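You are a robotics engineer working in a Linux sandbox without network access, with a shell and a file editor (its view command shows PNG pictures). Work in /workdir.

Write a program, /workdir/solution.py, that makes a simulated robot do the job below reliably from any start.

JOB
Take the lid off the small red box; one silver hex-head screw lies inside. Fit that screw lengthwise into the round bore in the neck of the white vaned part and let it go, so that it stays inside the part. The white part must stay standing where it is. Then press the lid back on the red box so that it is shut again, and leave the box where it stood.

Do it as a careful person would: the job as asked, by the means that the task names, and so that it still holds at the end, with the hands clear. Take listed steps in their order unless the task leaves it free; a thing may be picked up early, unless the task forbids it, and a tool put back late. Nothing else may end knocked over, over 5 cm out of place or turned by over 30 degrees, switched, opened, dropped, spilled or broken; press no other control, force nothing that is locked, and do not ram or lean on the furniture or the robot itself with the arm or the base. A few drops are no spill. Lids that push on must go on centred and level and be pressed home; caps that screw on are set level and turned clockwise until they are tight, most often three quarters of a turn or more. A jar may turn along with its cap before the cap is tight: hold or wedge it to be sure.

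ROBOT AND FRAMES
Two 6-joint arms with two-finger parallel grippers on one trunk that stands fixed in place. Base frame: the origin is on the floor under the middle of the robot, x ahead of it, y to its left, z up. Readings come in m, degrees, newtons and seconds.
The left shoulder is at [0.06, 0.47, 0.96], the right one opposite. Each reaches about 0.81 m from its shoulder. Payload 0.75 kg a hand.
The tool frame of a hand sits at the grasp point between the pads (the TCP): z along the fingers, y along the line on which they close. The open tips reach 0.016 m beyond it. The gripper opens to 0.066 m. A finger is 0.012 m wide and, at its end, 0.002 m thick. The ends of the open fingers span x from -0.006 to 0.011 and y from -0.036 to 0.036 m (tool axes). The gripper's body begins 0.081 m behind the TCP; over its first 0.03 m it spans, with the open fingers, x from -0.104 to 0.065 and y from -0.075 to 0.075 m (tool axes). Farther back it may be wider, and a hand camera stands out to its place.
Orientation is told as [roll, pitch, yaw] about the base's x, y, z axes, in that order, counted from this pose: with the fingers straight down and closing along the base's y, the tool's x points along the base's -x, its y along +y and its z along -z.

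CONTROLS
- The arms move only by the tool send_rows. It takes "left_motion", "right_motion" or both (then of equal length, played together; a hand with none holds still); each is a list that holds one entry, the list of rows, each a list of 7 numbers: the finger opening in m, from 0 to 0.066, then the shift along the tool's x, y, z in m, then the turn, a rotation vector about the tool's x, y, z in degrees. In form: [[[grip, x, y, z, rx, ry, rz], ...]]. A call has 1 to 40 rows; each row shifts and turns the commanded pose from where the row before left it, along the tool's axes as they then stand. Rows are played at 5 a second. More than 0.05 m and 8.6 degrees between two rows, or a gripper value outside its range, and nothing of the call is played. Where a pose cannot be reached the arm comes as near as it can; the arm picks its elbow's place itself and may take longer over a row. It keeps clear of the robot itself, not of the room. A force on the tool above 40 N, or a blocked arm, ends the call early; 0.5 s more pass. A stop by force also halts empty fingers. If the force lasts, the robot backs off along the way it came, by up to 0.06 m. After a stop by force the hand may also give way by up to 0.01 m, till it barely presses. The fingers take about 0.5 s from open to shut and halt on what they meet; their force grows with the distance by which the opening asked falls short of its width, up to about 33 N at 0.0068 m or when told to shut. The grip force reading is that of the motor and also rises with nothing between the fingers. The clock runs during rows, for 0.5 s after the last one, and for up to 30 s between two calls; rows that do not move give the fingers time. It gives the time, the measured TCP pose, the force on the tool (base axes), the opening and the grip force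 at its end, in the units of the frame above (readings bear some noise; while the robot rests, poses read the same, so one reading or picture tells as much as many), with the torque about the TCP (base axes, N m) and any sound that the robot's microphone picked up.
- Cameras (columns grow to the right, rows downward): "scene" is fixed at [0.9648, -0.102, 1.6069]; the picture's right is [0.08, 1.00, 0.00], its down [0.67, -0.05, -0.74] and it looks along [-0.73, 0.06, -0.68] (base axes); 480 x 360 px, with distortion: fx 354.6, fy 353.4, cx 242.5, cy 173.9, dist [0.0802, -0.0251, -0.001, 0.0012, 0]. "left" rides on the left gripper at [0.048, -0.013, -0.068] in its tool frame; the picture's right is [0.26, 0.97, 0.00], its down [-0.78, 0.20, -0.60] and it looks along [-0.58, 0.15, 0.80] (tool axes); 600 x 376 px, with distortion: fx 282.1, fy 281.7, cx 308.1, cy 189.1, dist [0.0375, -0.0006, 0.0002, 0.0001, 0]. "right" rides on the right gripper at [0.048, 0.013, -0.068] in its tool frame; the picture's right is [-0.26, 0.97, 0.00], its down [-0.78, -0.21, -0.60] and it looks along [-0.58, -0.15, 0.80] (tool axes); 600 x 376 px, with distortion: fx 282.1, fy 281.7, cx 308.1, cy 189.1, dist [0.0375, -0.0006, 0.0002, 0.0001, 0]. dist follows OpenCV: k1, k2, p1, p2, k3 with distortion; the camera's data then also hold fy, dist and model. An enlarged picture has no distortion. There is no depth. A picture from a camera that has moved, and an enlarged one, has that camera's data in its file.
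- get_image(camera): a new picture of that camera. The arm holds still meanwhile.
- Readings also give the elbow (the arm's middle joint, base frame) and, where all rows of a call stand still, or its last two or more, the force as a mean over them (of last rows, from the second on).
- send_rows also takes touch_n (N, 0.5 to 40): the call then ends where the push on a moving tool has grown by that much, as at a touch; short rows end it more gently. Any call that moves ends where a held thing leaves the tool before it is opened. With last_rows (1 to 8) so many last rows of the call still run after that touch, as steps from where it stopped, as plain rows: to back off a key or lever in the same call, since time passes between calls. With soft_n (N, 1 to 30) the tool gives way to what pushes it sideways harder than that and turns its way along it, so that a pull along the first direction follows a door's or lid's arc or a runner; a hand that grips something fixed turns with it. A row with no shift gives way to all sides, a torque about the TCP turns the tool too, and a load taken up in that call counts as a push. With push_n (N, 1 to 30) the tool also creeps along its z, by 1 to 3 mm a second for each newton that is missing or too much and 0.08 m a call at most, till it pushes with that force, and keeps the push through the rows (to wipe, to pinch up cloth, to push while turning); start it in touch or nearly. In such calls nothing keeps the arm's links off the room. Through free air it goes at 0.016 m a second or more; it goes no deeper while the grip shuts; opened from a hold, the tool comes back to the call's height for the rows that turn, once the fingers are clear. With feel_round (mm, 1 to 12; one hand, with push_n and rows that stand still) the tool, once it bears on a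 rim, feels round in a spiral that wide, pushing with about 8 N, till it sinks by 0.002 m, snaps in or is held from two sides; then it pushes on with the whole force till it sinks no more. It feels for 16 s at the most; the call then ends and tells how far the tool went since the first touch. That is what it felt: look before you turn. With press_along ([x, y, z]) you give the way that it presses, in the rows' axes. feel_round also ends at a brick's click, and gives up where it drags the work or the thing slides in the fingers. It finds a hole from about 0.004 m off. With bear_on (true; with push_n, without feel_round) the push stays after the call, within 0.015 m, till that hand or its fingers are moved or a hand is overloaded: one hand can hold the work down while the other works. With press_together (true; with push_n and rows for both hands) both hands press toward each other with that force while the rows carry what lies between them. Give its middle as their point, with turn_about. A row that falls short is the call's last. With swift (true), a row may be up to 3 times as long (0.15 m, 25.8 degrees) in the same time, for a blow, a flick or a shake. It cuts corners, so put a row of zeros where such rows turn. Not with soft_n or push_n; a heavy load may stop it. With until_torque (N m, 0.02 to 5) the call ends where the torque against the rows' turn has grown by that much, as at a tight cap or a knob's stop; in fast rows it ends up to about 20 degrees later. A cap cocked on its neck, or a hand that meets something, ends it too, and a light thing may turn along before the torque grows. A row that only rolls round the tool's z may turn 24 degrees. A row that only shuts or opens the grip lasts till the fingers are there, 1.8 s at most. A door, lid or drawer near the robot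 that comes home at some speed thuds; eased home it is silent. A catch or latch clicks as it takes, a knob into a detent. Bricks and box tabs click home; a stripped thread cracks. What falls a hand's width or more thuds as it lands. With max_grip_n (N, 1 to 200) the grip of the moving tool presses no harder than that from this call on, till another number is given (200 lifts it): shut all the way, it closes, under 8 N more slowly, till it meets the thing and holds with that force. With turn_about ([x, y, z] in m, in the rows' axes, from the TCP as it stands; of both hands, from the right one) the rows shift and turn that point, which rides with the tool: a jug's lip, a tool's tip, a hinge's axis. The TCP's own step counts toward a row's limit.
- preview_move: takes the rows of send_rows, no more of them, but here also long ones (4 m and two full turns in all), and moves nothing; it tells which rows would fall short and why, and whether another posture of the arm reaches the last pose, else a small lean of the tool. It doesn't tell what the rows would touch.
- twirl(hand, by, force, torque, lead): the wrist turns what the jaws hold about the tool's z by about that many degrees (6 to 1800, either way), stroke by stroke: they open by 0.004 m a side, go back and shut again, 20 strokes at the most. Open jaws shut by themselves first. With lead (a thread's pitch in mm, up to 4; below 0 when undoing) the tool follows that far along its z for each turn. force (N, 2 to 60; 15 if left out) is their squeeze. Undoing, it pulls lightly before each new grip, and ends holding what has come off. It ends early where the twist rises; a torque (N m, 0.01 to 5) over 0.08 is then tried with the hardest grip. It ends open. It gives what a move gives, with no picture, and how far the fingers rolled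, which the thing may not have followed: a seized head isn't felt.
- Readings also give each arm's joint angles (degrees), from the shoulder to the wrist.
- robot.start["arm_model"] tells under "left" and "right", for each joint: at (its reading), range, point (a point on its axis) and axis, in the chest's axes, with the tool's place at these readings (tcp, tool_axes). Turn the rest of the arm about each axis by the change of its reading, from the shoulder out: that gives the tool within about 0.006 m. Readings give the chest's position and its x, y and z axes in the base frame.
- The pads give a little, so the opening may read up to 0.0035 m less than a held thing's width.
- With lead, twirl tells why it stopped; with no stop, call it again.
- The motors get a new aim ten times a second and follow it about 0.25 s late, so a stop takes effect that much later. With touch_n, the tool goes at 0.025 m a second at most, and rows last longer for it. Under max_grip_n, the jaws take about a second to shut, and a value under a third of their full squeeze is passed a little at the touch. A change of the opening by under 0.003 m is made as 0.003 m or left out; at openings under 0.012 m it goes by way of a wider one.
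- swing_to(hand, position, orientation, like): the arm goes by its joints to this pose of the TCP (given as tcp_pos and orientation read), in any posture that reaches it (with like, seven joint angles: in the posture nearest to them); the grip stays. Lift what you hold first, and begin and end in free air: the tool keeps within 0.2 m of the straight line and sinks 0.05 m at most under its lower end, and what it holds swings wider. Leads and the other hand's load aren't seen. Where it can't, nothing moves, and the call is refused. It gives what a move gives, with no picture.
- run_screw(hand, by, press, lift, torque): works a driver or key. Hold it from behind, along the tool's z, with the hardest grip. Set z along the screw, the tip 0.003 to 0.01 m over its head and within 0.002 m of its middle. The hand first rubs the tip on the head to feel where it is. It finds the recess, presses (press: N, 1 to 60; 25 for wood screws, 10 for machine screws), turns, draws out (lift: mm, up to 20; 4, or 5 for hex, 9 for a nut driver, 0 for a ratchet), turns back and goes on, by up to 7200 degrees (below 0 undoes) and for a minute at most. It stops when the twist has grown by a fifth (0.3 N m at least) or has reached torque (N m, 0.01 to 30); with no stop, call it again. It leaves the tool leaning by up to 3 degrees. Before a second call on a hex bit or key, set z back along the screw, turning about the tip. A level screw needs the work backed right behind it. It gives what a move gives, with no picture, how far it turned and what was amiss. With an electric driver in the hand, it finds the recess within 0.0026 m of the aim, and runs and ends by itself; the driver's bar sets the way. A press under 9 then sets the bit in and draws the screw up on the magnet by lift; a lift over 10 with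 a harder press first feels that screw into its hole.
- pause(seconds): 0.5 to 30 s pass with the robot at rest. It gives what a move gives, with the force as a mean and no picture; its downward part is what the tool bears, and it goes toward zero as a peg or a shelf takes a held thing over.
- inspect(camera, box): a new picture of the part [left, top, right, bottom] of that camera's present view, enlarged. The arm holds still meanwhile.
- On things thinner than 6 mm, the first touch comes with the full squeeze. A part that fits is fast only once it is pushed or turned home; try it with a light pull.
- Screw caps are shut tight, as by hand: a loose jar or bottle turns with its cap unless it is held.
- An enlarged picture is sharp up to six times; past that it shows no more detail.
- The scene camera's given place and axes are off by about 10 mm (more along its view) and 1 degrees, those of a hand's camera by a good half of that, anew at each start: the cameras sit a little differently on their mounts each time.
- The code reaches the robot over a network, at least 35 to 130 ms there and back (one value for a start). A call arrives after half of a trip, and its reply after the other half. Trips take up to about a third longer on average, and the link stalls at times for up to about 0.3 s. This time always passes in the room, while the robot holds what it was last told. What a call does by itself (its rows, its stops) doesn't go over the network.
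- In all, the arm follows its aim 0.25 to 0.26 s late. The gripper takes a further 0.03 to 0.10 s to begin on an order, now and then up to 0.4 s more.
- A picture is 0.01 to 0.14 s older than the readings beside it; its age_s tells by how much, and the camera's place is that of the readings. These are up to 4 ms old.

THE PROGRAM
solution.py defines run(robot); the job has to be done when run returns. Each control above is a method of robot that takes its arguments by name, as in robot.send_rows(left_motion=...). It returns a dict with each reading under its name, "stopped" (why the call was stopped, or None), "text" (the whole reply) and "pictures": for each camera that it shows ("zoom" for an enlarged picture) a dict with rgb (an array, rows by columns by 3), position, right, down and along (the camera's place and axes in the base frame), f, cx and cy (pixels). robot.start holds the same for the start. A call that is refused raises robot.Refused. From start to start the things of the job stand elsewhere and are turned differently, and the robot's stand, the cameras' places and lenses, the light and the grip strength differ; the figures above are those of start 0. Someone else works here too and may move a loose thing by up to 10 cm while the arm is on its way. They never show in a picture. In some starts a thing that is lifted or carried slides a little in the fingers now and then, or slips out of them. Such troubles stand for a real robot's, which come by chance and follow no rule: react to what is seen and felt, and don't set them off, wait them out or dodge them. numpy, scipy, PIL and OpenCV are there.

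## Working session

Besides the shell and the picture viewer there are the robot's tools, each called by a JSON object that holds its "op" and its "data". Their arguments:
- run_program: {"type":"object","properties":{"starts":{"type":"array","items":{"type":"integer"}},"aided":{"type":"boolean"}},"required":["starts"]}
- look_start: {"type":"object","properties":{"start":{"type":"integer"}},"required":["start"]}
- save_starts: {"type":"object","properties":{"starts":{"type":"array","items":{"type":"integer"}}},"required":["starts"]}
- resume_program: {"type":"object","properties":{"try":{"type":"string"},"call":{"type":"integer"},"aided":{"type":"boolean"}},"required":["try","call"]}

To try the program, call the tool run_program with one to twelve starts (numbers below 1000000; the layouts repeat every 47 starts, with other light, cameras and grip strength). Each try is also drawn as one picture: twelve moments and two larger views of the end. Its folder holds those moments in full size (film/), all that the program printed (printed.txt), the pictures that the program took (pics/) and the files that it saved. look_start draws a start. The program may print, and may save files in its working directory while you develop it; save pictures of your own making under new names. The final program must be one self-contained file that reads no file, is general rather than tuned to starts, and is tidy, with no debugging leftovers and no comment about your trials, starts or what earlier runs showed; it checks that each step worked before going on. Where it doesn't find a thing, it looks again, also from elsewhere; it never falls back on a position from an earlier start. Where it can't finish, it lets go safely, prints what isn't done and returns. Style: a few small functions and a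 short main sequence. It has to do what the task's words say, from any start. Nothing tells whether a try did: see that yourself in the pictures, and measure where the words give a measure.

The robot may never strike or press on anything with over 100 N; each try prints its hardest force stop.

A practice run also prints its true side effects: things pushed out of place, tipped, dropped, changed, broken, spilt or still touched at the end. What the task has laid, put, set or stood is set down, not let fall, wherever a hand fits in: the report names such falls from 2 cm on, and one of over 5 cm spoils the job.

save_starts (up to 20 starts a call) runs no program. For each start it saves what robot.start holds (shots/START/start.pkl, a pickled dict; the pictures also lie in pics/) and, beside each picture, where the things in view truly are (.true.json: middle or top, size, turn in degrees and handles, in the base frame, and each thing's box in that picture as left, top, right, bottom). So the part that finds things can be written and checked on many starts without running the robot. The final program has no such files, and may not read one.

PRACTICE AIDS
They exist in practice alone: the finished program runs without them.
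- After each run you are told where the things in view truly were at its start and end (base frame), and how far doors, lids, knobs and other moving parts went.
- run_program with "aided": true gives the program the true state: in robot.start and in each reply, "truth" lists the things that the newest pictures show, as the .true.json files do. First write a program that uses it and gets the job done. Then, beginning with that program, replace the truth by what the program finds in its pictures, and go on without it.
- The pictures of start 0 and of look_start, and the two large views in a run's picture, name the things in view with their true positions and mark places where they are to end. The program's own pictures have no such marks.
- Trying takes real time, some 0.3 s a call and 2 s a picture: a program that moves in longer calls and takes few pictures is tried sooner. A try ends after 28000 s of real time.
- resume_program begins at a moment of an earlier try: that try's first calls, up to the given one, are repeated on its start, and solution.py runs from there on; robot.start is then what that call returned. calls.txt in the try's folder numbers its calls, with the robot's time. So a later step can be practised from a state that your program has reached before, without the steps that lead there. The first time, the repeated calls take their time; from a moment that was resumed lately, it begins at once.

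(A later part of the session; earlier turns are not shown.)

```bash
cd /workdir && cat dev/src/c_room.py dev/src/d_plan.py
```

```text
# ---------------------------------------------------------------- keeping clear

def shell(low, high, gap=0.012):
    """Points over the faces of a block."""
    axes = [np.linspace(a, b, int((b - a) / gap) + 2) for a, b in zip(low, high)]
    points = np.array(list(product(*axes)))
    return points[(np.isclose(points, low) | np.isclose(points, high)).any(1)]


def finger_points(width, sides=(1, -1)):
    z, knots = np.arange(0.016, -0.076, -0.005), [-0.075, -0.047, -0.03, -0.01, 0.016]
    xs = [np.interp(z, knots, v) for v in ([-0.02, -0.03, -0.021, -0.012, -0.003], [0.02, 0.03, 0.021, 0.014, 0.008])]
    ys = [np.interp(z, knots, v) + width / 2 for v in ([0.007, 0.006, 0.004, 0.002, 0], [0.027, 0.027, 0.022, 0.013, 0.002])]
    return np.vstack([np.c_[x, side * y, z] for x, y, side in product(xs, ys, sides)])


GRIPPER = np.vstack([shell([-0.02, -0.075, -0.098], [0.02, 0.075, -0.075]),
                     shell([-0.105, -0.025, -0.137], [-0.058, 0.025, -0.093]),
                     shell([0.042, -0.03, -0.092], [0.065, 0.03, -0.062]),
                     shell([-0.038, -0.033, -0.23], [0.033, 0.033, -0.09], 0.018)])


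FIXTURES = np.array([[[0.51, 0.12, 1.17], [9, 9, 9]],       # blocks of the room to keep out of: the scanner's leads,
                     [[0.57, 0.02, 1.05], [9, 9, 9]],       # the scanner,
                     [[0.42, -9, 0], [9, -0.40, 9]],        # the side wall of the booth,
                     [[-9, -9, 0], [0.2, 9, 0.83]]])        # and the robot's own stand
LID_BLOCK = np.array([LID[0], LID[1], HANDLE[2]])
POINTS = {"lid": shell(LID * [-1, -1, 0], LID, 0.02), None: np.zeros((0, 3)),
          "screw": shell([-HEAD / 2, -SCREW / 2, 0.002], [HEAD / 2, SCREW / 2, HEAD], 0.02)}
FOREARM = np.array([[radius * c, radius * s, along] for radius, (c, s, _), along in product([0.04], circle(1, 0, 8), np.arange(0, 0.25, 0.03))])


@cache
def tool_points(width):
    return np.vstack([finger_points(width), GRIPPER])


def body(hand, q, width=None):
    """Points over an arm from the forearm to the fingertips."""
    points, axes = hand.pivots(q)
    across = np.cross(axes[2], axes[3])
    forearm = frame(np.c_[axes[2], across, axes[3] * np.sign(axes[3] @ (points[2] - points[4]))], points[4])
    return np.vstack([apply(hand.fk(q), tool_points(hand.grip if width is None else width)), apply(forearm, FOREARM)])


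def outside(excess):
    """Signed distance from a solid, given how far each point lies beyond each of its faces."""
    return norm(np.maximum(excess, 0), axis=1) + np.minimum(excess.max(1), 0)


def from_block(points, pose, size):
    p = apply(inv(pose), points)
    return outside(np.c_[np.abs(p[:, :2]) - size[:2], p[:, 2] - size[2], -p[:, 2]]).min()


def from_part(points, mouth):
    """Clearance from the white part: a wide foot and a narrow neck."""
    return min(outside(np.c_[norm(points[:, :2] - mouth[:2], axis=1) - radius, points[:, 2] - mouth[2] + below]).min()
               for radius, below in ((FOOT, 0.09), (NECK + 0.003, 0)))


class Cell:
    """The two hands, and what is known of the things on the bench."""

    def __init__(self, robot):
        self.robot, self.hands = robot, [Hand(name, robot.start, self.call) for name in ("left", "right")]
        self.box = self.lid = self.screw = self.mouth = self.home = self.free = self.tall = None
        self.shut, self.fitted, self.stirred, self.caution = True, False, False, 1
        self.brightest, self.dice = overview(robot.start["pictures"]["scene"]), np.random.default_rng(0)

    def call(self, control, **arguments):
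        """Use one of the robot's controls; keep the readings, and note when the lid is heard to pop or snap."""
        try:
            reply = getattr(self.robot, control)(**arguments)
        except self.robot.Refused as refusal:
            raise Trouble(refusal) from None
        for hand in self.hands:
            if f"{hand.name}_tcp_pos" in reply:
                hand.read(reply)
        for sound in re.findall(r"pop|snap", "".join(re.findall(r"heard:.*", reply["text"]))):
            self.shut = sound == "snap"
        return reply

    def glance(self):
        """Whether the scene camera shows something white round the white part where it has never shown any."""
        light = overview(self.call("get_image", camera="scene")["pictures"]["scene"])
        near = norm(BENCH[..., :2] - self.mouth[:2], axis=2) < 0.16
        fresh = near & (light > 1.4 * self.brightest + 10) & (light > 0.6 * np.percentile(self.brightest[near], 98))
        self.brightest = np.maximum(self.brightest, light)
        fresh.sum() > 3 and note("    glance", fresh.sum(), state()[-32:])  # dbg
        return fresh.sum() > 30

    def holding(self, thing):
        return next((hand for hand in self.hands if hand.thing == thing), None)

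    @property
    def covered(self):
        """Whether the lid is on the box, be it shut or loose."""
        return self.shut or (self.lid is None and self.holding("lid") is None)

    def nearest_first(self, pose):
        return sorted(self.hands, key=lambda hand: norm(hand.points[1] - pose[:3, 3]))

    def other(self, hand):
        return self.hands[hand is self.hands[0]]

    def beside(self, hand, q=None):
        """A function that gives the clearance of points from the other arm, as it stands or at a posture."""
        other = self.other(hand)
        tree = cKDTree(body(other, other.angles if q is None else q))
        return lambda points: tree.query(points, distance_upper_bound=0.06)[0].min() - 0.008

    def gap(self, points):
        """Clearance from the bench, the things that stand on it (but for the red ones) and what hangs over it."""
        above = points[:, 2] - PART_TOP
        gaps = [(points[:, 2] - TABLE).min() + 0.008] + [np.maximum(low - points, points - high).max(1).min() for low, high in FIXTURES]
        if self.tall is None:
            return min(*gaps, above.min())
        return min(*gaps, np.maximum(lookup(self.tall, points), above).min(), from_part(points, self.mouth))

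    def red_gap(self, points):
        blocks = (self.box, LID_BLOCK + BOX[2] * Z if self.covered else BOX), (self.lid, LID_BLOCK)
        return min([from_block(points, pose, size) for pose, size in blocks if pose is not None], default=1)

    def room_for(self, points, margin, part_margin):
        """Whether the bench is bare under these points."""
        return lookup(self.free, points).min() > margin and from_part(points, self.mouth) > part_margin

    def posture(self, hand, pose, width, margin=0.015, tips=True, beside=None):
        """Joint angles for a pose, if it is in reach with a bent wrist and clear of things; else None."""
        margin *= self.caution
        q = hand.posture(pose) if hand.reaches(pose) and self.gap(apply(pose, GRIPPER[::3])) > margin else None
        if q is None or abs(q[4]) < 0.25:
            return None
        points = body(hand, q, width)
        points = points if tips else points[norm(points - pose[:3, 3], axis=1) > 0.045]
        return q if min(self.gap(points), (beside or self.beside(hand))(points)) > margin else None


def home(hand):
    return frame(DOWN, (0.27, 0.36 * hand.side, 1.12))


def nearest(ways, q):
    return min(ways, key=lambda way: norm(way[-1] - q))


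def route(start, goal, free, sprout):
    """Postures that lead from start to goal in straight, free pieces; trees of ways sprout from both ends till they meet."""
    clear = lambda a, b: all(map(free, joint_steps(a, b, 0.07)))
    trees, out, back = ([[start]], [[goal]]), [start], [goal]
    for attempt in range(500):
        if out and clear(out[-1], back[-1]):
            way, postures = out + back[::-1], [start]
            while len(way) > 1:
                way = way[next(i for i in range(len(way) - 1, 0, -1) if i == 1 or clear(way[0], way[i])):]
                postures.append(way[0])
            return postures[1:]
        out, (way, q) = None, sprout(trees[attempt % 2])
        if free(q) and clear(way[-1], q):
            trees[attempt % 2].append(way + [q])
            out, back = (nearest(tree, q) for tree in trees)
    return None


def way_to(cell, hand, goal):
    """The postures by which a hand gets to a posture without meeting anything; None if there are none."""
    if goal is None:
        return None
    beside, dice = cell.beside(hand), cell.dice
    span = np.array([hand.angles, goal, hand.posture(home(hand))])
    low, high = np.maximum(span.min(0) - 0.35, hand.limits[:, 0] + 0.15), np.minimum(span.max(0) + 0.25, hand.limits[:, 1] - 0.15)

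    def gap(q):
        points = np.vstack([body(hand, q), apply(hand.fk(q), hand.load)])
        return min(cell.gap(points), cell.red_gap(points), beside(points))

    def sprout(ways):
        """A new posture on from one of the ways: toward a random one, or with the hand drawn up and back."""
        lure = dice.uniform(low, high)
        way = nearest(ways, lure)
        if dice.random() < 0.5:
            return way, way[-1] + (lure - way[-1]) * min(1, dice.uniform(0.2, 0.9) / norm(lure - way[-1]))
        pose = shifted(hand.fk(way[-1]), dice.normal([-0.02, 0, 0.025], 0.025))
        return way, np.clip(hand.ik(pose, way[-1]), np.maximum(low, way[-1] - 0.5), np.minimum(high, way[-1] + 0.5))

    ends = [(hand.angles, gap(hand.angles)), (goal, max(gap(goal), 0.004))]
    free = lambda margin, q: gap(q) > min(margin, *(room - 0.003 + 0.025 * norm(q - end) for end, room in ends))
    return first(route(hand.angles, goal, partial(free, margin), sprout) for margin in (0.026, 0.02, 0.014))


def follow(cell, hand, way):
    """Swing along a way; low beside the white part go by short stages, and see after each that it has not been moved."""
    path = [q for a, b in zip([hand.angles] + way, way) for q in joint_steps(a, b, 0.12)]
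    while path:
        start, count = apply(hand.pose, GRIPPER), 1
        for q in path[1:]:
            points = np.vstack([body(hand, q), apply(hand.fk(q), hand.load)])
            low, step = points[points[:, 2] < PART_TOP + 0.025], apply(hand.fk(q), GRIPPER) - start
            if cell.mouth is not None and len(low) and step[:, 2].min() < 0.01 and norm(step, axis=1).max() > 0.045 and from_part(low, cell.mouth) < 0.11:
                break
            count += 1
        hand.swing(path[:count])
        path = path[count:]
        if path and cell.glance():
            cell.stirred = True
            raise Trouble("something has moved beside the white part")


def travel(cell, hand, pose):
    way = way_to(cell, hand, hand.posture(pose))
    if way is None:
        raise Trouble(f"the {hand.name} hand has no clear way")
    len(way) > 1 and note("    route", hand.name, len(way))  # dbg
    follow(cell, hand, way)


def park(cell, hand):
    hand.error = hand.usual_error
    if distance(hand.pose, home(hand)) > 0.04:
        travel(cell, hand, home(hand))
    hand.jaws(hand.grip if hand.thing else OPEN)


def view_pose(hand, rotation, target, length, laden=False):
    """The pose from which the camera sees a target at this distance: between the open fingers, or past a load."""
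    ray = turn(X, 15 * hand.side) @ turn(Y, -14) @ Z if laden else turn(Y, -21) @ Z
    return frame(rotation, target - rotation @ (hand.camera[:3, 3] * [1, laden, 1] + length * ray))


def outlooks(cell, hand, target, lengths, height=TABLE):
    """Clear postures that keep the hand above a height and show a target, each with the camera's place."""
    found = []
    for azimuth, lean, roll in product((-30, 0, 30), (0, 20, 40, 55), (-50, 0, 50, -130, 130)):
        for length in lengths:
            pose = view_pose(hand, pointing(hand.azimuth(target) + azimuth, lean, roll), target, length, bool(hand.thing))
            if hand.reaches(pose) and apply(pose, np.vstack([TIP, GRIPPER]))[:, 2].min() > height + 0.03:
                q = cell.posture(hand, pose, hand.grip, 0.03)
                if q is not None and cell.red_gap(body(hand, q)) > 0.03:
                    found.append((q, (pose @ hand.camera)[:3, 3]))
                    break
    return found

# ---------------------------------------------------------------- choosing poses

def planned(cell, plan, complaint):
    """What plan() finds once the empty hands are parked, if need be with narrower margins."""
    for hand in sorted(cell.hands, key=lambda hand: -hand.pose[2, 3]):
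        if hand.thing is None:
            park(cell, hand)
    if cell.stirred:
        find_part(cell, first(hand for hand in cell.hands if hand.thing is None), overhead(cell.mouth))
    for cell.caution in (1, 0.6, 0.3):
        found = plan()
        cell.caution < 1 and note("    caution", cell.caution, complaint)  # dbg
        cell.caution = 1
        if found is not None:
            return found
    raise Trouble(complaint)


def lid_on(box):
    return shifted(box, BOX[2] * Z)


def handle_grips(cell, hands, *lids):
    """The hands, with grips in the lid's frame, that can pinch its handle at all these poses; the most upright first."""
    for lean, hand, roll in product((0, 12, -12, 24, -24, 34, -34), hands, (0, 180)):
        rotation = pointing(0, lean, roll)
        grip = tip_at(rotation, 0.0135 * Z + 0.008 * rotation[:, 2])
        if all(handle_posture(cell, hand, lid, grip) is not None for lid in lids):
            yield hand, grip


def carrier(cell, *lids):
    return first(handle_grips(cell, cell.nearest_first(lids[0]), *lids))


def handle_posture(cell, hand, lid, grip):
    """The posture for a grip on the handle, if the lid can also be looked at from just behind it."""
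    pose = lid @ grip
    if cell.posture(hand, view_pose(hand, pose[:3, :3], lid[:3, 3] + 0.01 * Z * np.sign(TABLE + 0.02 - lid[2, 3]), 0.17), OPEN) is None:
        return None
    return cell.posture(hand, pose, OPEN, tips=False)


def wall_push(cell, hand, box, beside):
    """A pose in the box's frame that sets the lower fingertip on an end wall under the lid, and the wall's inward normal."""
    for (lean, roll), skew, end, side in product(((70, 90), (66, 68), (62, 45)), (0, 15, -15, 28, -28), (1, -1), (1, -1)):
        rotation, inward = pointing(-90 * end + skew, lean, side * roll), -end * Y
        lower_finger = -np.sign(rotation[2, 1]) * NARROW / 2 * rotation[:, 1]
        push = tip_at(rotation, -inward * (BOX[1] + 0.003) + 0.04 * Z - lower_finger)
        poses = [box @ shifted(push, -0.012 * inward), view_pose(hand, (box @ push)[:3, :3], apply(box, 0.035 * Z), 0.22), box @ push]
        if hand.reaches(poses[2], 0.56) and all(cell.posture(hand, pose, width, 0.014, False, beside) is not None
                                                 for pose, width in zip(poses, (NARROW, OPEN, NARROW))):
            return push, inward
    return None


def wall_gap(points):
    """How far points in the box's frame keep inside its walls."""
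    low = points[points[:, 2] < BOX[2] + 0.002]
    return (BOX[:2] - WALL - np.abs(low[:, :2])).min()


def screw_grips(screw, box):
    """Ways to pinch a lying screw by its shank, as tool poses in its frame; the best first.
    Open fingers may nudge a wall, but once shut they have to fit into the box."""
    ways, centred = [], 0 if box is None else np.clip(np.degrees(np.arctan((inv(screw) @ box)[0, 3] / 0.05)), -27, 27)
    sides, fingers = np.linspace(centred, 0, int(abs(centred) / 4) + 1), [finger_points(width) for width in (PINCH, 0.01)]
    for along, lean, roll, side in product((-0.015, -0.008, 0), (0, 8, -8, 16, -16, 24, -24), (0, 180), sides):
        rotation = turn(Y, side) @ pointing(90, lean, roll)
        grip = tip_at(rotation, along * Y + (0.0085 + 0.0015 * abs(side) / 20) * Z + 0.0075 * rotation[:, 2])
        wide, shut = (1 if box is None else wall_gap(apply(inv(box) @ screw @ grip, points)) for points in fingers)
        if shut > -0.004:
            ways.append((min(wide, 0.002) + 2 * min(shut, 0) - 0.3 * along - 0.00002 * abs(lean - 8), grip))
    return [grip for _, grip in sorted(ways, key=lambda way: -way[0])]


def insertion(cell, hand, grip):
    """A tool pose, counted from the mouth, that holds a screw so gripped head first in the bore; else None."""
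    at = lambda pose: shifted(pose, cell.mouth)
    for depth, tilt, skew in product((0.028, 0.02, 0.012), (0, 8, 16), (20, -20, 40, -40, 0, 60, -60, 80, -80)):
        upright = frame(turn(X, tilt - 90), (SCREW / 2 - depth) * Z) @ shifted(grip, -HEAD / 2 * Z)
        heading = np.degrees(np.arctan2(upright[1, 2], upright[0, 2]))
        pose = frame(turn(Z, hand.azimuth(cell.mouth) + skew - heading)) @ upright
        poses = [at(shifted(pose, (depth + 0.015) * Z)), mouth_view(hand, pose, cell.mouth)]
        if (pose[2, 2] < 0.01 and all(map(hand.reaches, poses)) and cell.posture(hand, at(pose), NARROW, 0.005) is not None
                and all(cell.posture(hand, p, PINCH) is not None for p in poses)):
            return pose
    return None


def mouth_view(hand, pose, mouth):
    """The pose, turned like the given one or tipped down from it, from which the mouth is looked at."""
    across = np.cross(Z, pose[:3, 2])
    rotation = turn(across / norm(across), max(lean_of(pose) - (68 if pose[2, 0] > 0 else 35), 0)) @ pose[:3, :3]
    return view_pose(hand, rotation, mouth, 0.18, True)


def screw_plan(cell, screw, box, onward=True):
    """A hand and a grip with which it can take the screw and, if so asked, put it into the bore; else None."""
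    for grip, hand in product(screw_grips(screw, box), cell.nearest_first(screw)):
        pose = screw @ grip
        target = screw[:3, 3] if box is None else apply(box, 0.035 * Z)
        poses = [backed(pose, 0.06), view_pose(hand, pose[:3, :3], target, 0.17)]
        if (all(map(hand.reaches, poses)) and cell.posture(hand, pose, PINCH, 0.012, tips=False) is not None
                and all(cell.posture(hand, p, OPEN) is not None for p in poses)
                and (box is not None or cell.red_gap(apply(pose, tool_points(PINCH))) > 0.002)
                and (not onward or insertion(cell, hand, grip) is not None)):
            return hand, grip
    return None


def shutting_plan(cell):
    """A hand and a grip that bring the lid from the bench onto the box, and the lid's pose as that grip counts it."""
    lid = aligned(cell.lid, cell.box)
    return first((hand, grip, pose) for hand, grip in handle_grips(cell, cell.nearest_first(cell.box), lid_on(cell.box))
                 for pose in (lid, lid @ frame(turn(Z, 180))) if handle_posture(cell, hand, pose, grip) is not None)


def can_go_on(cell, lifter, grip, box):
    """Whether, with the box at this pose, the lid can be held and laid aside, and the screw be brought to the bore."""
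    return (cell.posture(lifter, lid_on(box) @ grip, OPEN, tips=False) is not None
            and first(bare_spots(cell, lifter, grip, box, 0.03 * cell.caution, 0.18 / cell.caution)) is not None
            and all(screw_plan(cell, box @ frame(position=(x, 0.012, FLOOR)), box) for x in (-0.012, 0.012)))


def opening_plan(cell, box):
    """For the box at this pose: the hand that takes the handle, its grip, and the other hand's push on the wall."""
    for lifter, grip in handle_grips(cell, cell.nearest_first(box), lid_on(box)):
        if lean_of(grip) > 13 / cell.caution:
            break
        holder = cell.other(lifter)
        push = wall_push(cell, holder, box, cell.beside(holder, lifter.posture(lid_on(box) @ grip)))
        if push and all(can_go_on(cell, lifter, grip, box @ frame(position=shove * push[1])) for shove in (0, 0.018)):
            return lifter, grip, *push
    return None


def places_round(pose, gap, yaws):
    """Poses on the bench, in the order of how far they are shifted and turned from this one."""
    shifts = np.arange(-0.24, 0.241, gap)
    moves = sorted(product(shifts, shifts, yaws), key=lambda move: np.hypot(*move[:2]) + abs(move[2]) / 700)
    return (standing(pose[0, 3] + dx, pose[1, 3] + dy, yaw_of(pose) + yaw) for dx, dy, yaw in moves)


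def way_is_bare(cell, place):
    """Whether the box can go straight to a place over bare bench."""
    clear = lambda points: cell.room_for(points, 0.004, 0.008) and (cell.lid is None or from_block(points, cell.lid, LID_BLOCK) > 0.006)
    return all(clear(apply(pose, POINTS["lid"])) for pose in steps(cell.box, place, 0.03, 30)[::-1])


def can_carry(cell, place):
    return way_is_bare(cell, place) and carrier(cell, lid_on(place), lid_on(cell.box))


def sliding_plan(cell, screw):
    """A place for the open box at which the screw in it can be taken, and a hand and a grip on a wall to slide it there."""
    places = (place for place in places_round(cell.box, 0.03, (0, 25, -25, 50, -50)) if way_is_bare(cell, place))
    for place in islice(places, 1, 120):
        if screw_plan(cell, place @ inv(cell.box) @ screw, place, cell.caution == 1):
            for lean, hand, yaw, roll in product((0, 15, -15, 30, -30), cell.nearest_first(place), (90, 270, 0, 180), (0, 180)):
                grip = tip_at(pointing(yaw, lean, roll), turn(Z, yaw) @ Y * (BOX - WALL / 2) - 0.012 * Z)
                if all(handle_posture(cell, hand, lid_on(box), grip) is not None for box in (cell.box, place)):
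                    return place, hand, grip
    return None


def working_place(cell):
    """The nearest place to which the box can be carried so that both hands can work on it."""
    places = places_round(cell.box if cell.home is None else cell.home, 0.03, (0, 20, -20, 40, -40, 60, -60, 80, -80))
    return first(place for place in places if can_carry(cell, place) and opening_plan(cell, place))


def home_place(cell):
    """Where the box first stood, or the nearest place to that; the box's own pose if it is as good as there."""
    near = lambda place: distance(place, cell.home) < 0.004 / cell.caution ** 3
    for place in takewhile(near, places_round(cell.home, 0.012, (0, 12, -12))):
        if distance(place, cell.box) < 0.01 and abs(yaw_of(inv(cell.box) @ place)) < 6:
            return cell.box
        if can_carry(cell, place):
            return place
    return None


def bare_spots(cell, hand, grip, box, margin, within):
    """Places so near the box, and by a margin off the white part, on which this hand can lay what it holds."""
    for spot in places_round(box, 0.02, (0, 30, -30, 60, -60, 90, -90)):
        points = apply(spot, POINTS[hand.thing or "lid"])
        if (distance(spot, box) < within and all(hand.reaches(backed(spot @ grip, by), 0.6 - margin / 3) for by in (0, 0.07))
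                and cell.room_for(points, 0.008 * cell.caution, margin) and from_block(points, box, BOX) > 0.01 + 0.02 * cell.caution
                and (cell.lid is None or from_block(points, cell.lid, LID_BLOCK) > 0.01)
                and from_block(apply(spot @ grip, finger_points(OPEN)), box, BOX) > 0.01 + 0.012 * cell.caution):
            q = handle_posture(cell, hand, spot, grip)
            if q is not None and from_part(body(hand, q), cell.mouth) > margin and cell.gap(apply(spot @ grip, GRIPPER)) > margin / 2.5:
                yield spot


def resting_places(cell, hand):
    """Where to lay what a hand holds; first the places from which a hand can best go on with it."""
    box = aligned(cell.box, hand.pose @ hand.hold)
    onward = list(handle_grips(cell, cell.nearest_first(box), lid_on(box)))
    for margin, within in (0.11, 0.2), (0.06, 0.2), (0.015, 0.2), (0.015, 1):
        spots = list(islice(bare_spots(cell, hand, inv(hand.hold), box, margin, within), 300))
        if hand.thing == "lid":
            yield from (spot for (taker, grip), spot in product(onward, spots) if handle_posture(cell, taker, spot, grip) is not None)
        else:
            yield from (spot for spot in spots if screw_plan(cell, spot, None))
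    yield from spots
```

```bash
cd /workdir && cat dev/src/e_look.py
```

```text
# ---------------------------------------------------------------- looking for things

SWEEPS = ((0, 0.06), (0, 0.0), (15, 0.03))    # lean of the hand, and where a row of views begins


def views_from(cell, hand, postures):
    """A view from each of these postures to which there is a way."""
    for posture in postures:
        way = way_to(cell, hand, posture)
        if way:
            follow(cell, hand, way)
            yield hand.look()


def sweep(cell, hand, lean, start):
    """Views of the bench from a row of places above it."""
    places = [(0.28, y * hand.side, 1.09) for y in start + 0.13 * np.arange(3)]
    views = list(views_from(cell, hand, [hand.posture(frame(pointing(0, lean), place)) for place in places]))
    park(cell, hand)
    return views


def spread_out(choices, count):
    """So many of the outlooks, as unlike each other as can be."""
    chosen = sorted(choices, key=lambda choice: norm(choice[0][[3, 5]]))[:1]
    while chosen and len(chosen) < min(count, len(choices)):
        chosen.append(max(choices, key=lambda c: min(norm((c[0] - d[0]) * [2, 2, 2, 1, 1, 0.5]) for d in chosen)))
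    return [posture for posture, _ in chosen]


def calibrate_arms(cell, box):
    """Find the errors of the joint readings from views of the box; gives the box's pose, or None, and the views."""
    sightings = []
    for hand in cell.hands:
        choices = outlooks(cell, hand, apply(box, 0.03 * Z), (0.22, 0.26, 0.3, 0.35, 0.4), PART_TOP)
        for view in views_from(cell, hand, spread_out(choices, 5)):
            found = recognise(view, SHUT_BOX, box)
            sightings += [(view, found[2])] if found else []
        park(cell, hand)
    if min(sum(view.hand is hand for view, _ in sightings) for hand in cell.hands) < 2:
        note("poor sight", len(sightings))  # dbg
        return None, []
    box, errors, miss = fit_red(sightings, SHUT_BOX, box)
    note("calibrated", len(sightings), round(miss, 2), *[np.degrees(e) for e in errors.values()])  # dbg
    if miss > 5:
        return None, []
    for hand in cell.hands:
        hand.error = hand.usual_error = errors[hand]
    return box, [view for view, _ in sightings]


def survey(cell):
    """Find the box and the white part, calibrate cameras and arms, and map the bench."""
    views, box, cell.mouth = [], None, None
    for hand in cell.hands:
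        hand.settle(hand.posture(home(hand)))
    for row in SWEEPS:
        old = len(views)
        for hand in cell.hands:
            views += sweep(cell, hand, *row)
            calibrate_camera(hand, [view for view in views if view.hand is hand])
        if box is None:
            seen = min(filter(None, (recognise(view, SHUT_BOX) for view in views[old:])), key=lambda found: norm(found[1]), default=None)
            box, more = calibrate_arms(cell, seen[0]) if seen else (None, [])
        mouth = None if box is None else first(find_mouth(view, box[:3, 3], 0.45) for view in views[::-1])
        if mouth is not None:
            cell.box, cell.mouth = box, np.r_[mouth[:2], PART_TOP]
            cell.free, cell.tall = map_bench(views + more, box, mouth)
            return
    raise Trouble("the red box and the white part were not both found")


def search(cell, hand, target, spot, height=PART_TOP, cost=None):
    """What spot() finds in a view: first from outlooks on the target, then from all over the bench."""
    choices, hand.error = outlooks(cell, hand, target, (0.2, 0.25, 0.3, 0.36), height), hand.usual_error
    postures = ([min(choices, key=cost)[0]] if cost and choices else []) + spread_out(choices, 3)
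    found = first(map(spot, views_from(cell, hand, postures)))
    if found is not None:
        return found
    park(cell, hand)
    lookers = [h for h in cell.hands if h.pose[2, 3] > PART_TOP]
    return first(spot(view) for row in SWEEPS for looker in lookers for view in sweep(cell, looker, *row))


def in_the_way(cell, hand, name=None):
    """The bodies that may hide a thing from this hand's camera."""
    other, red = cell.other(hand), {"box": (cell.box, OPEN_BOX), "lid": (cell.lid, LOOSE_LID)}
    bodies = [apply(other.pose, points) for points in (finger_points(other.width, [1]), finger_points(other.width, [-1]), GRIPPER)]
    bodies += [apply(pose, np.vstack(shape)) for key, (pose, shape) in red.items() if name not in (None, key) and pose is not None]
    thing, camera = red.get(name, [None])[0], hand.pose @ hand.camera
    if name is not None and (thing is None or (camera - thing)[:2, 3] @ (cell.mouth - thing[:3, 3])[:2] > 0):
        bodies += [cell.mouth + piece for piece in PART]
    return bodies + [apply(hand.pose, hand.load)]


def find_part(cell, hand, cost):
    """Look where the white part stands now; gives whether that is elsewhere than before."""
    cell.stirred = False
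    mouth = search(cell, hand, cell.mouth, lambda view: find_mouth(view, cell.mouth, 0.14, in_the_way(cell, view.hand)), cost=cost)
    if mouth is None:
        raise Trouble("the white part is not to be seen")
    moved = norm((mouth - cell.mouth)[:2]) > 0.022
    if moved:
        cell.mouth = np.r_[mouth[:2], PART_TOP]
        cell.glance()
    return moved


def check_part(cell, hand, pose, within=0.12):
    """Before a hand takes up a pose near the white part, see that the part still stands where it did."""
    near = hand.posture(pose)
    cost = lambda choice: norm((choice[0] - near) * [2, 2, 2, 1, 1, 0.5]) + 3 * norm((choice[1] - cell.mouth)[:2])
    if near is not None and from_part(body(hand, near), cell.mouth) < within and find_part(cell, hand, cost):
        raise Trouble("the white part has been moved")


def locate(cell, hand, name, rotation, length=0.17):
    """Go close to the box or the lid, turned as the hand will work, and see just where it is from there."""
    known, shape = getattr(cell, name), LOOSE_LID if name == "lid" else SHUT_BOX if cell.covered else OPEN_BOX
    target, hand.error = apply(known, 0.01 * Z if name == "lid" else 0.035 * Z), hand.usual_error
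    spot = lambda view: recognise(view, shape, known, in_the_way(cell, view.hand, name))
    askew = (view_pose(hand, turn(cell.dice.normal(size=3), 8) @ rotation, target, length + 0.02) for _ in range(12))
    travel(cell, hand, view_pose(hand, rotation, target, length))
    close = spot(hand.look())
    if not close:
        close = first(map(spot, islice(views_from(cell, hand, (cell.posture(hand, pose, OPEN) for pose in askew)), 3)))
        travel(cell, hand, view_pose(hand, rotation, target, length))
    found = close or search(cell, hand, target, spot)
    if found is None:
        raise Trouble(f"the {name} is not to be seen")
    pose = aligned(found[0], known)
    twist = yaw_of(inv(known) @ pose)
    setattr(cell, name, pose)
    note("  located", name, hand.name, (found[0] - known)[:2, 3] * 1e3, round(twist, 1), np.degrees(found[1] - hand.usual_error), off_truth(name, found[0]))  # dbg
    if not close or distance(found[0], known) > 0.035 or abs(twist) > 20:
        raise Trouble(f"the {name} is not where it was")
    hand.error = found[1]


def locate_loose_lid(cell, hand, rotation):
    """Go close to the box, turned as the hand will work, and see where the lid lies that has fallen onto it."""
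    askew = turn(cell.dice.normal(size=3), 4) @ rotation
    travel(cell, hand, view_pose(hand, askew, apply(cell.box, 0.035 * Z), 0.2))
    shifts = (0, 0), (0.02, 0), (-0.02, 0), (0, 0.02), (0, -0.02)
    found = fit_lid_on_rim(hand.look(), cell.box, in_the_way(cell, hand, "box"), shifts)
    if found is None:
        raise Trouble("the lid is not to be seen")
    cell.box, offset = found
    return lid_on(cell.box @ offset)


def spot_lid(cell, view):
    """The lid's pose if this view shows it on the bench beside the box."""
    found = recognise(view, LOOSE_LID, None, in_the_way(cell, view.hand, "lid"))
    return found[0] if found and from_block(apply(found[0], POINTS["lid"] + 0.02 * Z), cell.box, BOX) > -0.01 else None


def screw_on_bench(cell, view):
    places = view.onto(np.argwhere(np.ones_like(view.valid))[:, ::-1], TABLE)
    bare = (lookup(cell.free, places) > 0.004) & (norm(places - view.pose[:3, 3], axis=1) < 0.5)
    mask = bare.reshape(view.valid.shape) & view.clear(in_the_way(cell, view.hand, "screw") + [cell.mouth + np.vstack(PART)])
    return find_screw(view, TABLE, mask)


def spot_screw(cell, view):
    """The screw's pose if this view shows it, in the open box or on the bench."""
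    found = recognise(view, OPEN_BOX, cell.box, in_the_way(cell, view.hand, "box"))
    if found:
        box, view.hand.error = aligned(found[0], cell.box), found[1]
        inside = [view.covered(apply(box, slab(*BOX[:2] - WALL, 0.003, heights)), 0) for heights in ([BOX[2]], [FLOOR, HEAD])]
        screw = find_screw(view, TABLE + FLOOR, inside[0] & inside[1] & view.clear())
        if screw is not None:
            cell.box = box
            return screw
    view.hand.error = view.hand.usual_error
    return screw_on_bench(cell, view)


def overhead(target):
    """A cost that prefers the outlooks straight above a target."""
    return lambda choice: norm((choice[1] - target) * [1, 1, 0.3])


def oblique(target, dice):
    """A cost that prefers the outlooks that see a target from the side, and not always the same one."""
    return lambda choice: norm((choice[1] - target) * [1, 1, 2.5]) * dice.uniform(1, 1.2)


def see_mouth(cell, hand, pose):
    """A close view of the bore's mouth, from behind a pose for putting the screw in, and the mouth's place in it."""
    travel(cell, hand, mouth_view(hand, pose, cell.mouth))
    view = hand.look()
    return view, find_mouth(view, cell.mouth, 0.03, in_the_way(cell, hand))
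```

```bash
cd /workdir && cat dev/src/f_job.py
```

```text
# ---------------------------------------------------------------- taking and laying down

def pinch(hand, thing, grip, widths):
    hand.relax()
    hand.jaws(0)
    note("  gripped", thing, hand.width, state())  # dbg
    if not widths[0] < hand.width < widths[1]:
        raise Trouble(f"the fingers missed the {thing}")
    hand.thing, hand.hold = thing, inv(grip)


def let_go(hand, width=OPEN):
    hand.relax()
    hand.thing = None
    hand.jaws(width)
    hand.move(backed(hand.pose, 0.06))


def lid_pose(cell, name):
    return cell.lid if name == "lid" else lid_on(cell.box)


def reach_for(cell, hand, name, grip, width):
    """Bring open fingers to a grip, given in the lid's frame, on the box or on the lid that lies on the bench."""
    goal = lid_pose(cell, name) @ grip
    check_part(cell, hand, goal)
    if name == "box" and cell.covered and not cell.shut:
        goal = locate_loose_lid(cell, hand, goal[:3, :3]) @ grip
    else:
        locate(cell, hand, name, goal[:3, :3])
        goal = lid_pose(cell, name) @ grip
    hand.jaws(width)
    hand.move(backed(goal, 0.03), trim=1)
    hand.move(goal, 0.008, trim=2)


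def take_handle(cell, hand, name, grip):
    """Pinch the lid's handle by its ends."""
    reach_for(cell, hand, name, grip, OPEN)
    pinch(hand, "lid", grip, 2 * HANDLE[1] + np.array([-0.005, 0.005]))
    cell.home, cell.lid = cell.box if cell.home is None else cell.home, None


def lay_down(cell, hand):
    """Lay what a hand holds on a bare place of the bench."""
    grip = inv(hand.hold)
    ways = lambda: ((spot, way_to(cell, hand, hand.posture(backed(spot @ grip, 0.07)))) for spot in islice(resting_places(cell, hand), 16))
    spot, way = planned(cell, lambda: first(pair for pair in ways() if pair[1]), f"there is no bare place for the {hand.thing}")
    follow(cell, hand, way)
    hand.move(backed(spot @ grip, 0.02))
    hand.move(shifted(spot @ grip, -0.003 * Z), 0.006)
    note("  laid", hand.thing, (spot - cell.box)[:2, 3] * 1e3, state())  # dbg
    setattr(cell, hand.thing, spot)
    let_go(hand, OPEN if hand.thing == "lid" else NARROW)


def move_lid(cell, name):
    """Take the loose lid off the box or off the bench, and lay it in a handy place."""
    hand, grip = planned(cell, lambda: carrier(cell, lid_pose(cell, name)), "no hand reaches the lid")
    take_handle(cell, hand, name, grip)
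    hand.move(shifted(hand.pose, 0.025 * Z), 0.005)
    park(cell, hand)
    lay_down(cell, hand)


def carry_box(cell, place):
    """Carry the shut box by its handle, just above the bench, to a new place."""
    hand, grip = planned(cell, lambda: carrier(cell, lid_on(cell.box), lid_on(place)), "no hand can carry the box")
    note("carry", hand.name, (place - cell.box)[:2, 3] * 1e3, round(yaw_of(inv(cell.box) @ place)))  # dbg
    take_handle(cell, hand, "box", grip)
    hand.move(shifted(hand.pose, 0.005 * Z), 0.005)
    hand.move(shifted(lid_on(place) @ grip, 0.005 * Z), 0.012)
    hand.move(lid_on(place) @ grip, 0.005, trim=1)
    if not cell.shut:
        raise Trouble("the lid came off while the box was carried")
    cell.box = place
    let_go(hand)


# ---------------------------------------------------------------- opening the box

STROKES = ((5, 0), (8, 0), (9, 0), (9, 0)) + ((9, 0.01), (9, -0.01)) * 3    # force in N, and the place along the wall


def pry(cell, holder, push, inward):
    """Press a fingertip on the box's wall and work it up under the lid's rim, which the other hand feels; then draw back."""
    holder.move(shifted(push, -0.012 * inward), trim=1)
    holder.move(push, 0.005, trim=1)
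    note("  pry from", state())  # dbg
    lifter, across, along = cell.other(holder), np.cross(Z, inward), (holder.aim[:3, :3].T @ inward).tolist()
    lifted = lifter.pose[2, 3] + 0.005
    for force, aside in STROKES:
        shift = (aside - (holder.pose - push)[:3, 3] @ across) * across + 0.004 * Z * (lifter.pose[2, 3] < lifted)
        holder.play([holder.ik(shifted(holder.aim, share * shift), holder.q) for share in (0.5, 1)], push_n=force, press_along=along)
        shoved = (holder.pose - push)[:3, 3] @ inward
        note("  pry", force, aside, round(shift[2] * 1e3), (holder.pose - push)[:3, 3] @ np.array([inward, across, Z]).T * 1e3, state()[:64])  # dbg
        if not cell.shut or lifter.thing is None or shoved > 0.03:
            break
    holder.aim = holder.fk(holder.q + holder.pushing(force * inward, apply(holder.pose, TIP)))
    note("  drawing back", state()[:64])  # dbg
    raised = shifted(holder.pose, 0.008 * Z * (not cell.shut))
    for back in (0.003, shoved + 0.012):
        holder.move(shifted(raised, -back * inward), 0.01)
    note("  drawn back", state()[:64])  # dbg
    holder.settle(holder.q)
    return shoved


def pop_lid(cell):
    """One hand holds the lid up by its handle while the other pries at the box's end wall."""
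    complaint = "the two hands cannot both reach the box"
    place = planned(cell, lambda: cell.box if opening_plan(cell, cell.box) else working_place(cell), complaint)
    if place is not cell.box:
        carry_box(cell, place)
    lifter, grip, push, inward = planned(cell, lambda: opening_plan(cell, cell.box), complaint)
    holder = cell.other(lifter)
    note("plan", lifter.name, np.degrees(holder.posture(cell.box @ push)), round(lean_of(push)), round(lean_of(grip)))  # dbg
    take_handle(cell, lifter, "box", grip)
    check_part(cell, holder, cell.box @ push)
    locate(cell, holder, "box", (cell.box @ push)[:3, :3], 0.22)
    box, held_at, inward = cell.box, lifter.pose, cell.box[:3, :3] @ inward
    holder.jaws(NARROW)
    for lower in (0.003, 0.008, 0.003):
        lifter.move(shifted(held_at, 0.003 * Z))
        moved = (lifter.pose - held_at)[:3, 3]
        cell.box = shifted(box, moved * [1, 1, 0])
        shoved = pry(cell, holder, shifted(box @ push, moved - lower * Z), inward)
        if lifter.thing is None:
            raise Trouble("the handle slipped from the fingers")
        lifter.settle(lifter.command)
        note("  settled", (lifter.pose - held_at)[:3, 3] * 1e3, state()[:64])  # dbg
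        if not cell.shut:
            cell.box = shifted(cell.box, max(shoved - 0.005, 0) * inward)
            lifter.move(backed(lifter.pose, 0.025), 0.005)
            note("  lifted", state())  # dbg
            return
    raise Trouble("the lid did not come off")


def find_lid(cell):
    """Look for the lid after it has slipped from the fingers; one that lies loose on the box is lifted off."""
    cell.lid = search(cell, cell.nearest_first(cell.box)[0], cell.box[:3, 3], partial(spot_lid, cell))
    cell.lid is not None and note("  found lid", off_truth("lid", cell.lid))  # dbg
    if cell.lid is None:
        move_lid(cell, "box")


# ---------------------------------------------------------------- the screw

def look_for_screw(cell):
    """The screw's pose: in the box, or on the bench as seen from close above it."""
    for _ in range(3):
        near = cell.box if cell.screw is None else cell.screw
        looker, target = cell.nearest_first(near)[0], apply(near, 0.02 * Z)
        park(cell, cell.other(looker))
        cell.screw = search(cell, looker, target, partial(spot_screw, cell), TABLE + 0.08, overhead(target))
        if cell.screw is None:
            break
        if distance(cell.screw, near) < 0.04 or cell.screw[2, 3] > TABLE:
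            return cell.screw
    raise Trouble("the screw is not to be seen")


def slide_box(cell, screw):
    """Slide the open box by one of its walls to where the screw in it is in reach."""
    place, hand, grip = planned(cell, lambda: sliding_plan(cell, screw), "no hand reaches the screw")
    note("slide", hand.name, (place - cell.box)[:2, 3] * 1e3, round(yaw_of(inv(cell.box) @ place)), grip[:3, 3] * 1e3, round(lean_of(grip)))  # dbg
    reach_for(cell, hand, "box", grip, NARROW)
    hand.jaws(0)
    note("  on wall", hand.width, state())  # dbg
    hand.move(lid_on(place) @ grip, 0.01)
    cell.box = place
    let_go(hand, NARROW)


def take_screw(cell):
    """Find the screw and pick it up by its shank."""
    screw = look_for_screw(cell)
    box = cell.box if screw[2, 3] > TABLE else None
    note("screw", box is not None, (inv(cell.box) @ screw)[:2, 3] * 1e3, round(yaw_of(inv(cell.box) @ screw), 1), state())  # dbg
    try:
        hand, grip = planned(cell, lambda: screw_plan(cell, screw, box) or screw_plan(cell, screw, box, False), "no hand reaches the screw")
    except Trouble:
        if box is not None:
            slide_box(cell, screw)
        raise
    check_part(cell, hand, screw @ grip)
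    if box is None:
        travel(cell, hand, view_pose(hand, (screw @ grip)[:3, :3], screw[:3, 3], 0.17))
        closer = screw_on_bench(cell, hand.look())
        if closer is not None and distance(closer, screw) < 0.02 and abs(yaw_of(inv(screw) @ closer)) < 25:
            screw = closer
    else:
        locate(cell, hand, "box", (screw @ grip)[:3, :3])
        screw = cell.box @ inv(box) @ screw
    goal = screw @ grip
    hand.jaws(PINCH)
    hand.move(backed(goal, 0.05), trim=2)
    hand.move(goal, 0.006, trim=2)
    note("  at screw", hand.name, grip[:3, 3] * 1e3, grip[:3, 2] * 57, (hand.pose - goal)[:3, 3] * 1e3, state())  # dbg
    pinch(hand, "screw", grip, (0.005, 0.021))
    cell.screw = None
    hand.move(shifted(hand.pose, 0.06 * Z), 0.01)
    return hand


def drop_screw(cell, hand):
    """Lower the screw that a hand holds into the bore, and let it go."""
    try:
        pose = planned(cell, lambda: insertion(cell, hand, inv(hand.hold)), "this hand does not reach the bore")
    except Trouble:
        park(cell, hand)
        lay_down(cell, hand)
        raise
    check_part(cell, hand, mouth_view(hand, pose, cell.mouth), 1)
    mouth = see_mouth(cell, hand, pose)[1]
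    if mouth is None:
        raise Trouble("the bore is not to be seen")
    goal = shifted(pose, mouth)
    above_rim = lambda pose, gap: shifted(pose, max(mouth[2] + gap - apply(pose, hand.load)[:, 2].min(), 0) * Z)
    hand.move(above_rim(hand.pose, 0.02))
    hand.move(above_rim(goal, 0.012), trim=2)
    note("  over bore", state())  # dbg
    hand.move(goal, 0.006, trim=1)
    miss = (hand.pose - goal)[:3, 3]
    note("  in bore", hand.width, miss * 1e3, state())  # dbg
    if hand.thing is None or norm(miss[:2]) > 0.008 or miss[2] > 0.005:
        raise Trouble("the screw did not enter the bore")
    hand.relax()
    for width in (NARROW, 0) * 6:
        if hand.thing:
            hand.jaws(width)
            note("  released", hand.width, state())  # dbg
    if hand.thing:
        raise Trouble("the screw does not leave the fingers")
    hand.move(shifted(hand.pose, 0.03 * Z))
    hand.jaws(OPEN)
    view, mouth = see_mouth(cell, hand, pose)
    if mouth is not None and not mouth_is_clear(view, mouth):
        raise Trouble("the screw has not gone down the bore")
    cell.fitted = True


# ---------------------------------------------------------------- shutting the box

def fetch_lid(cell):
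    """See just where the box is, then take the lid from the bench with the same hand."""
    if cell.lid is None:
        find_lid(cell)
    try:
        hand, grip, cell.lid = planned(cell, lambda: shutting_plan(cell), "no hand reaches both the lid and the box")
    except Trouble:
        move_lid(cell, "lid")
        raise
    note("shutting", hand.name, round(lean_of(grip)))  # dbg
    check_part(cell, hand, lid_on(cell.box) @ grip)
    locate(cell, hand, "box", (cell.box @ grip)[:3, :3])
    error_at_box = hand.error
    take_handle(cell, hand, "lid", grip)
    hand.move(backed(hand.pose, 0.018), 0.008)
    hand.error = error_at_box
    return hand


def see_held_lid(cell, hand):
    """See how the lid sits in the fingers, from where it hides the box behind it."""
    goal = lid_on(cell.box) @ inv(hand.hold)
    ray = apply(goal, hand.camera[:3, 3]) - lid_on(cell.box)[:3, 3]
    travel(cell, hand, shifted(goal, 0.045 * ray / norm(ray)))
    hand.hold = fit_held_lid(hand.look(), hand.hold)


def press_on(cell, hand, goal):
    """Set the lid on the rim and press, ever harder, till it snaps."""
    hand.move(shifted(goal, 0.007 * Z), 0.008, trim=1)
    hand.move(shifted(goal, -0.003 * Z), 0.004)
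    rest = hand.q
    note("  landed", (hand.pose - goal)[:3, 3] * 1e3, state()[:66])  # dbg
    for force in (6, 10, 14):
        if not cell.shut:
            hand.play([rest + hand.pushing(-force * Z, goal[:3, 3])] * 2)
    note("  pressed", force, (hand.pose - goal)[:3, 3] * 1e3, state()[:66])  # dbg


def snap_on(cell, hand):
    """Press the lid on; where it does not snap, the other hand's camera tells how far off the middle it lies."""
    see_held_lid(cell, hand)
    looker, target = cell.other(hand), apply(cell.box, 0.03 * Z)
    spot = lambda view: fit_lid_on_rim(view, cell.box, in_the_way(cell, view.hand, "box"))
    for _ in range(6):
        press_on(cell, hand, lid_on(cell.box) @ inv(hand.hold))
        if cell.shut:
            return let_go(hand)
        hand.relax()
        found = search(cell, looker, target, spot, TABLE + 0.08, oblique(target, cell.dice))
        if found is None:
            break
        cell.box = levelled(hand.pose @ hand.hold @ inv(found[1]))
        hand.move(shifted(hand.pose, 0.006 * Z), 0.006)
    raise Trouble("the lid did not snap on")


# ---------------------------------------------------------------- the job

def take_lid_off(cell):
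    if cell.shut:
        pop_lid(cell)
    if cell.holding("lid"):
        lay_down(cell, cell.holding("lid"))
    if cell.lid is None:
        find_lid(cell)


def fit_screw(cell):
    if not cell.fitted:
        drop_screw(cell, cell.holding("screw") or take_screw(cell))


def put_lid_on(cell):
    if cell.holding("screw"):
        lay_down(cell, cell.holding("screw"))
    if not cell.shut:
        snap_on(cell, cell.holding("lid") or fetch_lid(cell))


def put_box_back(cell):
    put_lid_on(cell)
    for _ in range(3 * (cell.home is not None)):
        hand, grip = planned(cell, lambda: carrier(cell, lid_on(cell.box)), "no hand reaches the box")
        locate(cell, hand, "box", (cell.box @ grip)[:3, :3])
        place = planned(cell, lambda: home_place(cell), "no hand can carry the box")
        if place is cell.box:
            return
        carry_box(cell, place)


def clear_hands(cell):
    """Free the hands and draw them clear; the shut box is set down, a loose lid is laid aside, the screw is kept."""
    for hand in sorted(cell.hands, key=lambda hand: bool(hand.thing)):
        hand.settle(hand.q)
        if hand.thing == "lid" and cell.shut:
            hand.move(shifted(hand.pose, (TABLE + BOX[2] - (hand.pose @ hand.hold)[2, 3]) * Z), 0.004)
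            let_go(hand)
        elif hand.thing and hand.pose[2, 3] < PART_TOP + 0.05:
            hand.move(shifted(hand.pose, 0.03 * Z), 0.008)
        elif hand.pose[2, 3] < TABLE + 0.08:
            let_go(hand, min(hand.width + 0.006, OPEN))
        hand.error = hand.usual_error
        if hand.thing == "lid":
            lay_down(cell, hand)
        park(cell, hand)


def persist(cell, step, attempts=7):
    """Try a step till it works; gives whether it did."""
    for _ in range(attempts):
        try:
            step(cell)
            note("done", step.__name__, state())  # dbg
            return True
        except Trouble as trouble:
            print(f"{step.__name__}: {trouble}")
            note("    ", state())  # dbg
        if step is not clear_hands:
            persist(cell, clear_hands, 3)
    print("Not done:", step.__name__)
    return False


def run(robot):
    robot = watch(robot)  # dbg
    cell = Cell(robot)
    if persist(cell, survey):
        if persist(cell, take_lid_off):
            persist(cell, fit_screw)
        if persist(cell, put_lid_on):
            persist(cell, put_box_back)
    persist(cell, clear_hands, 3)
```

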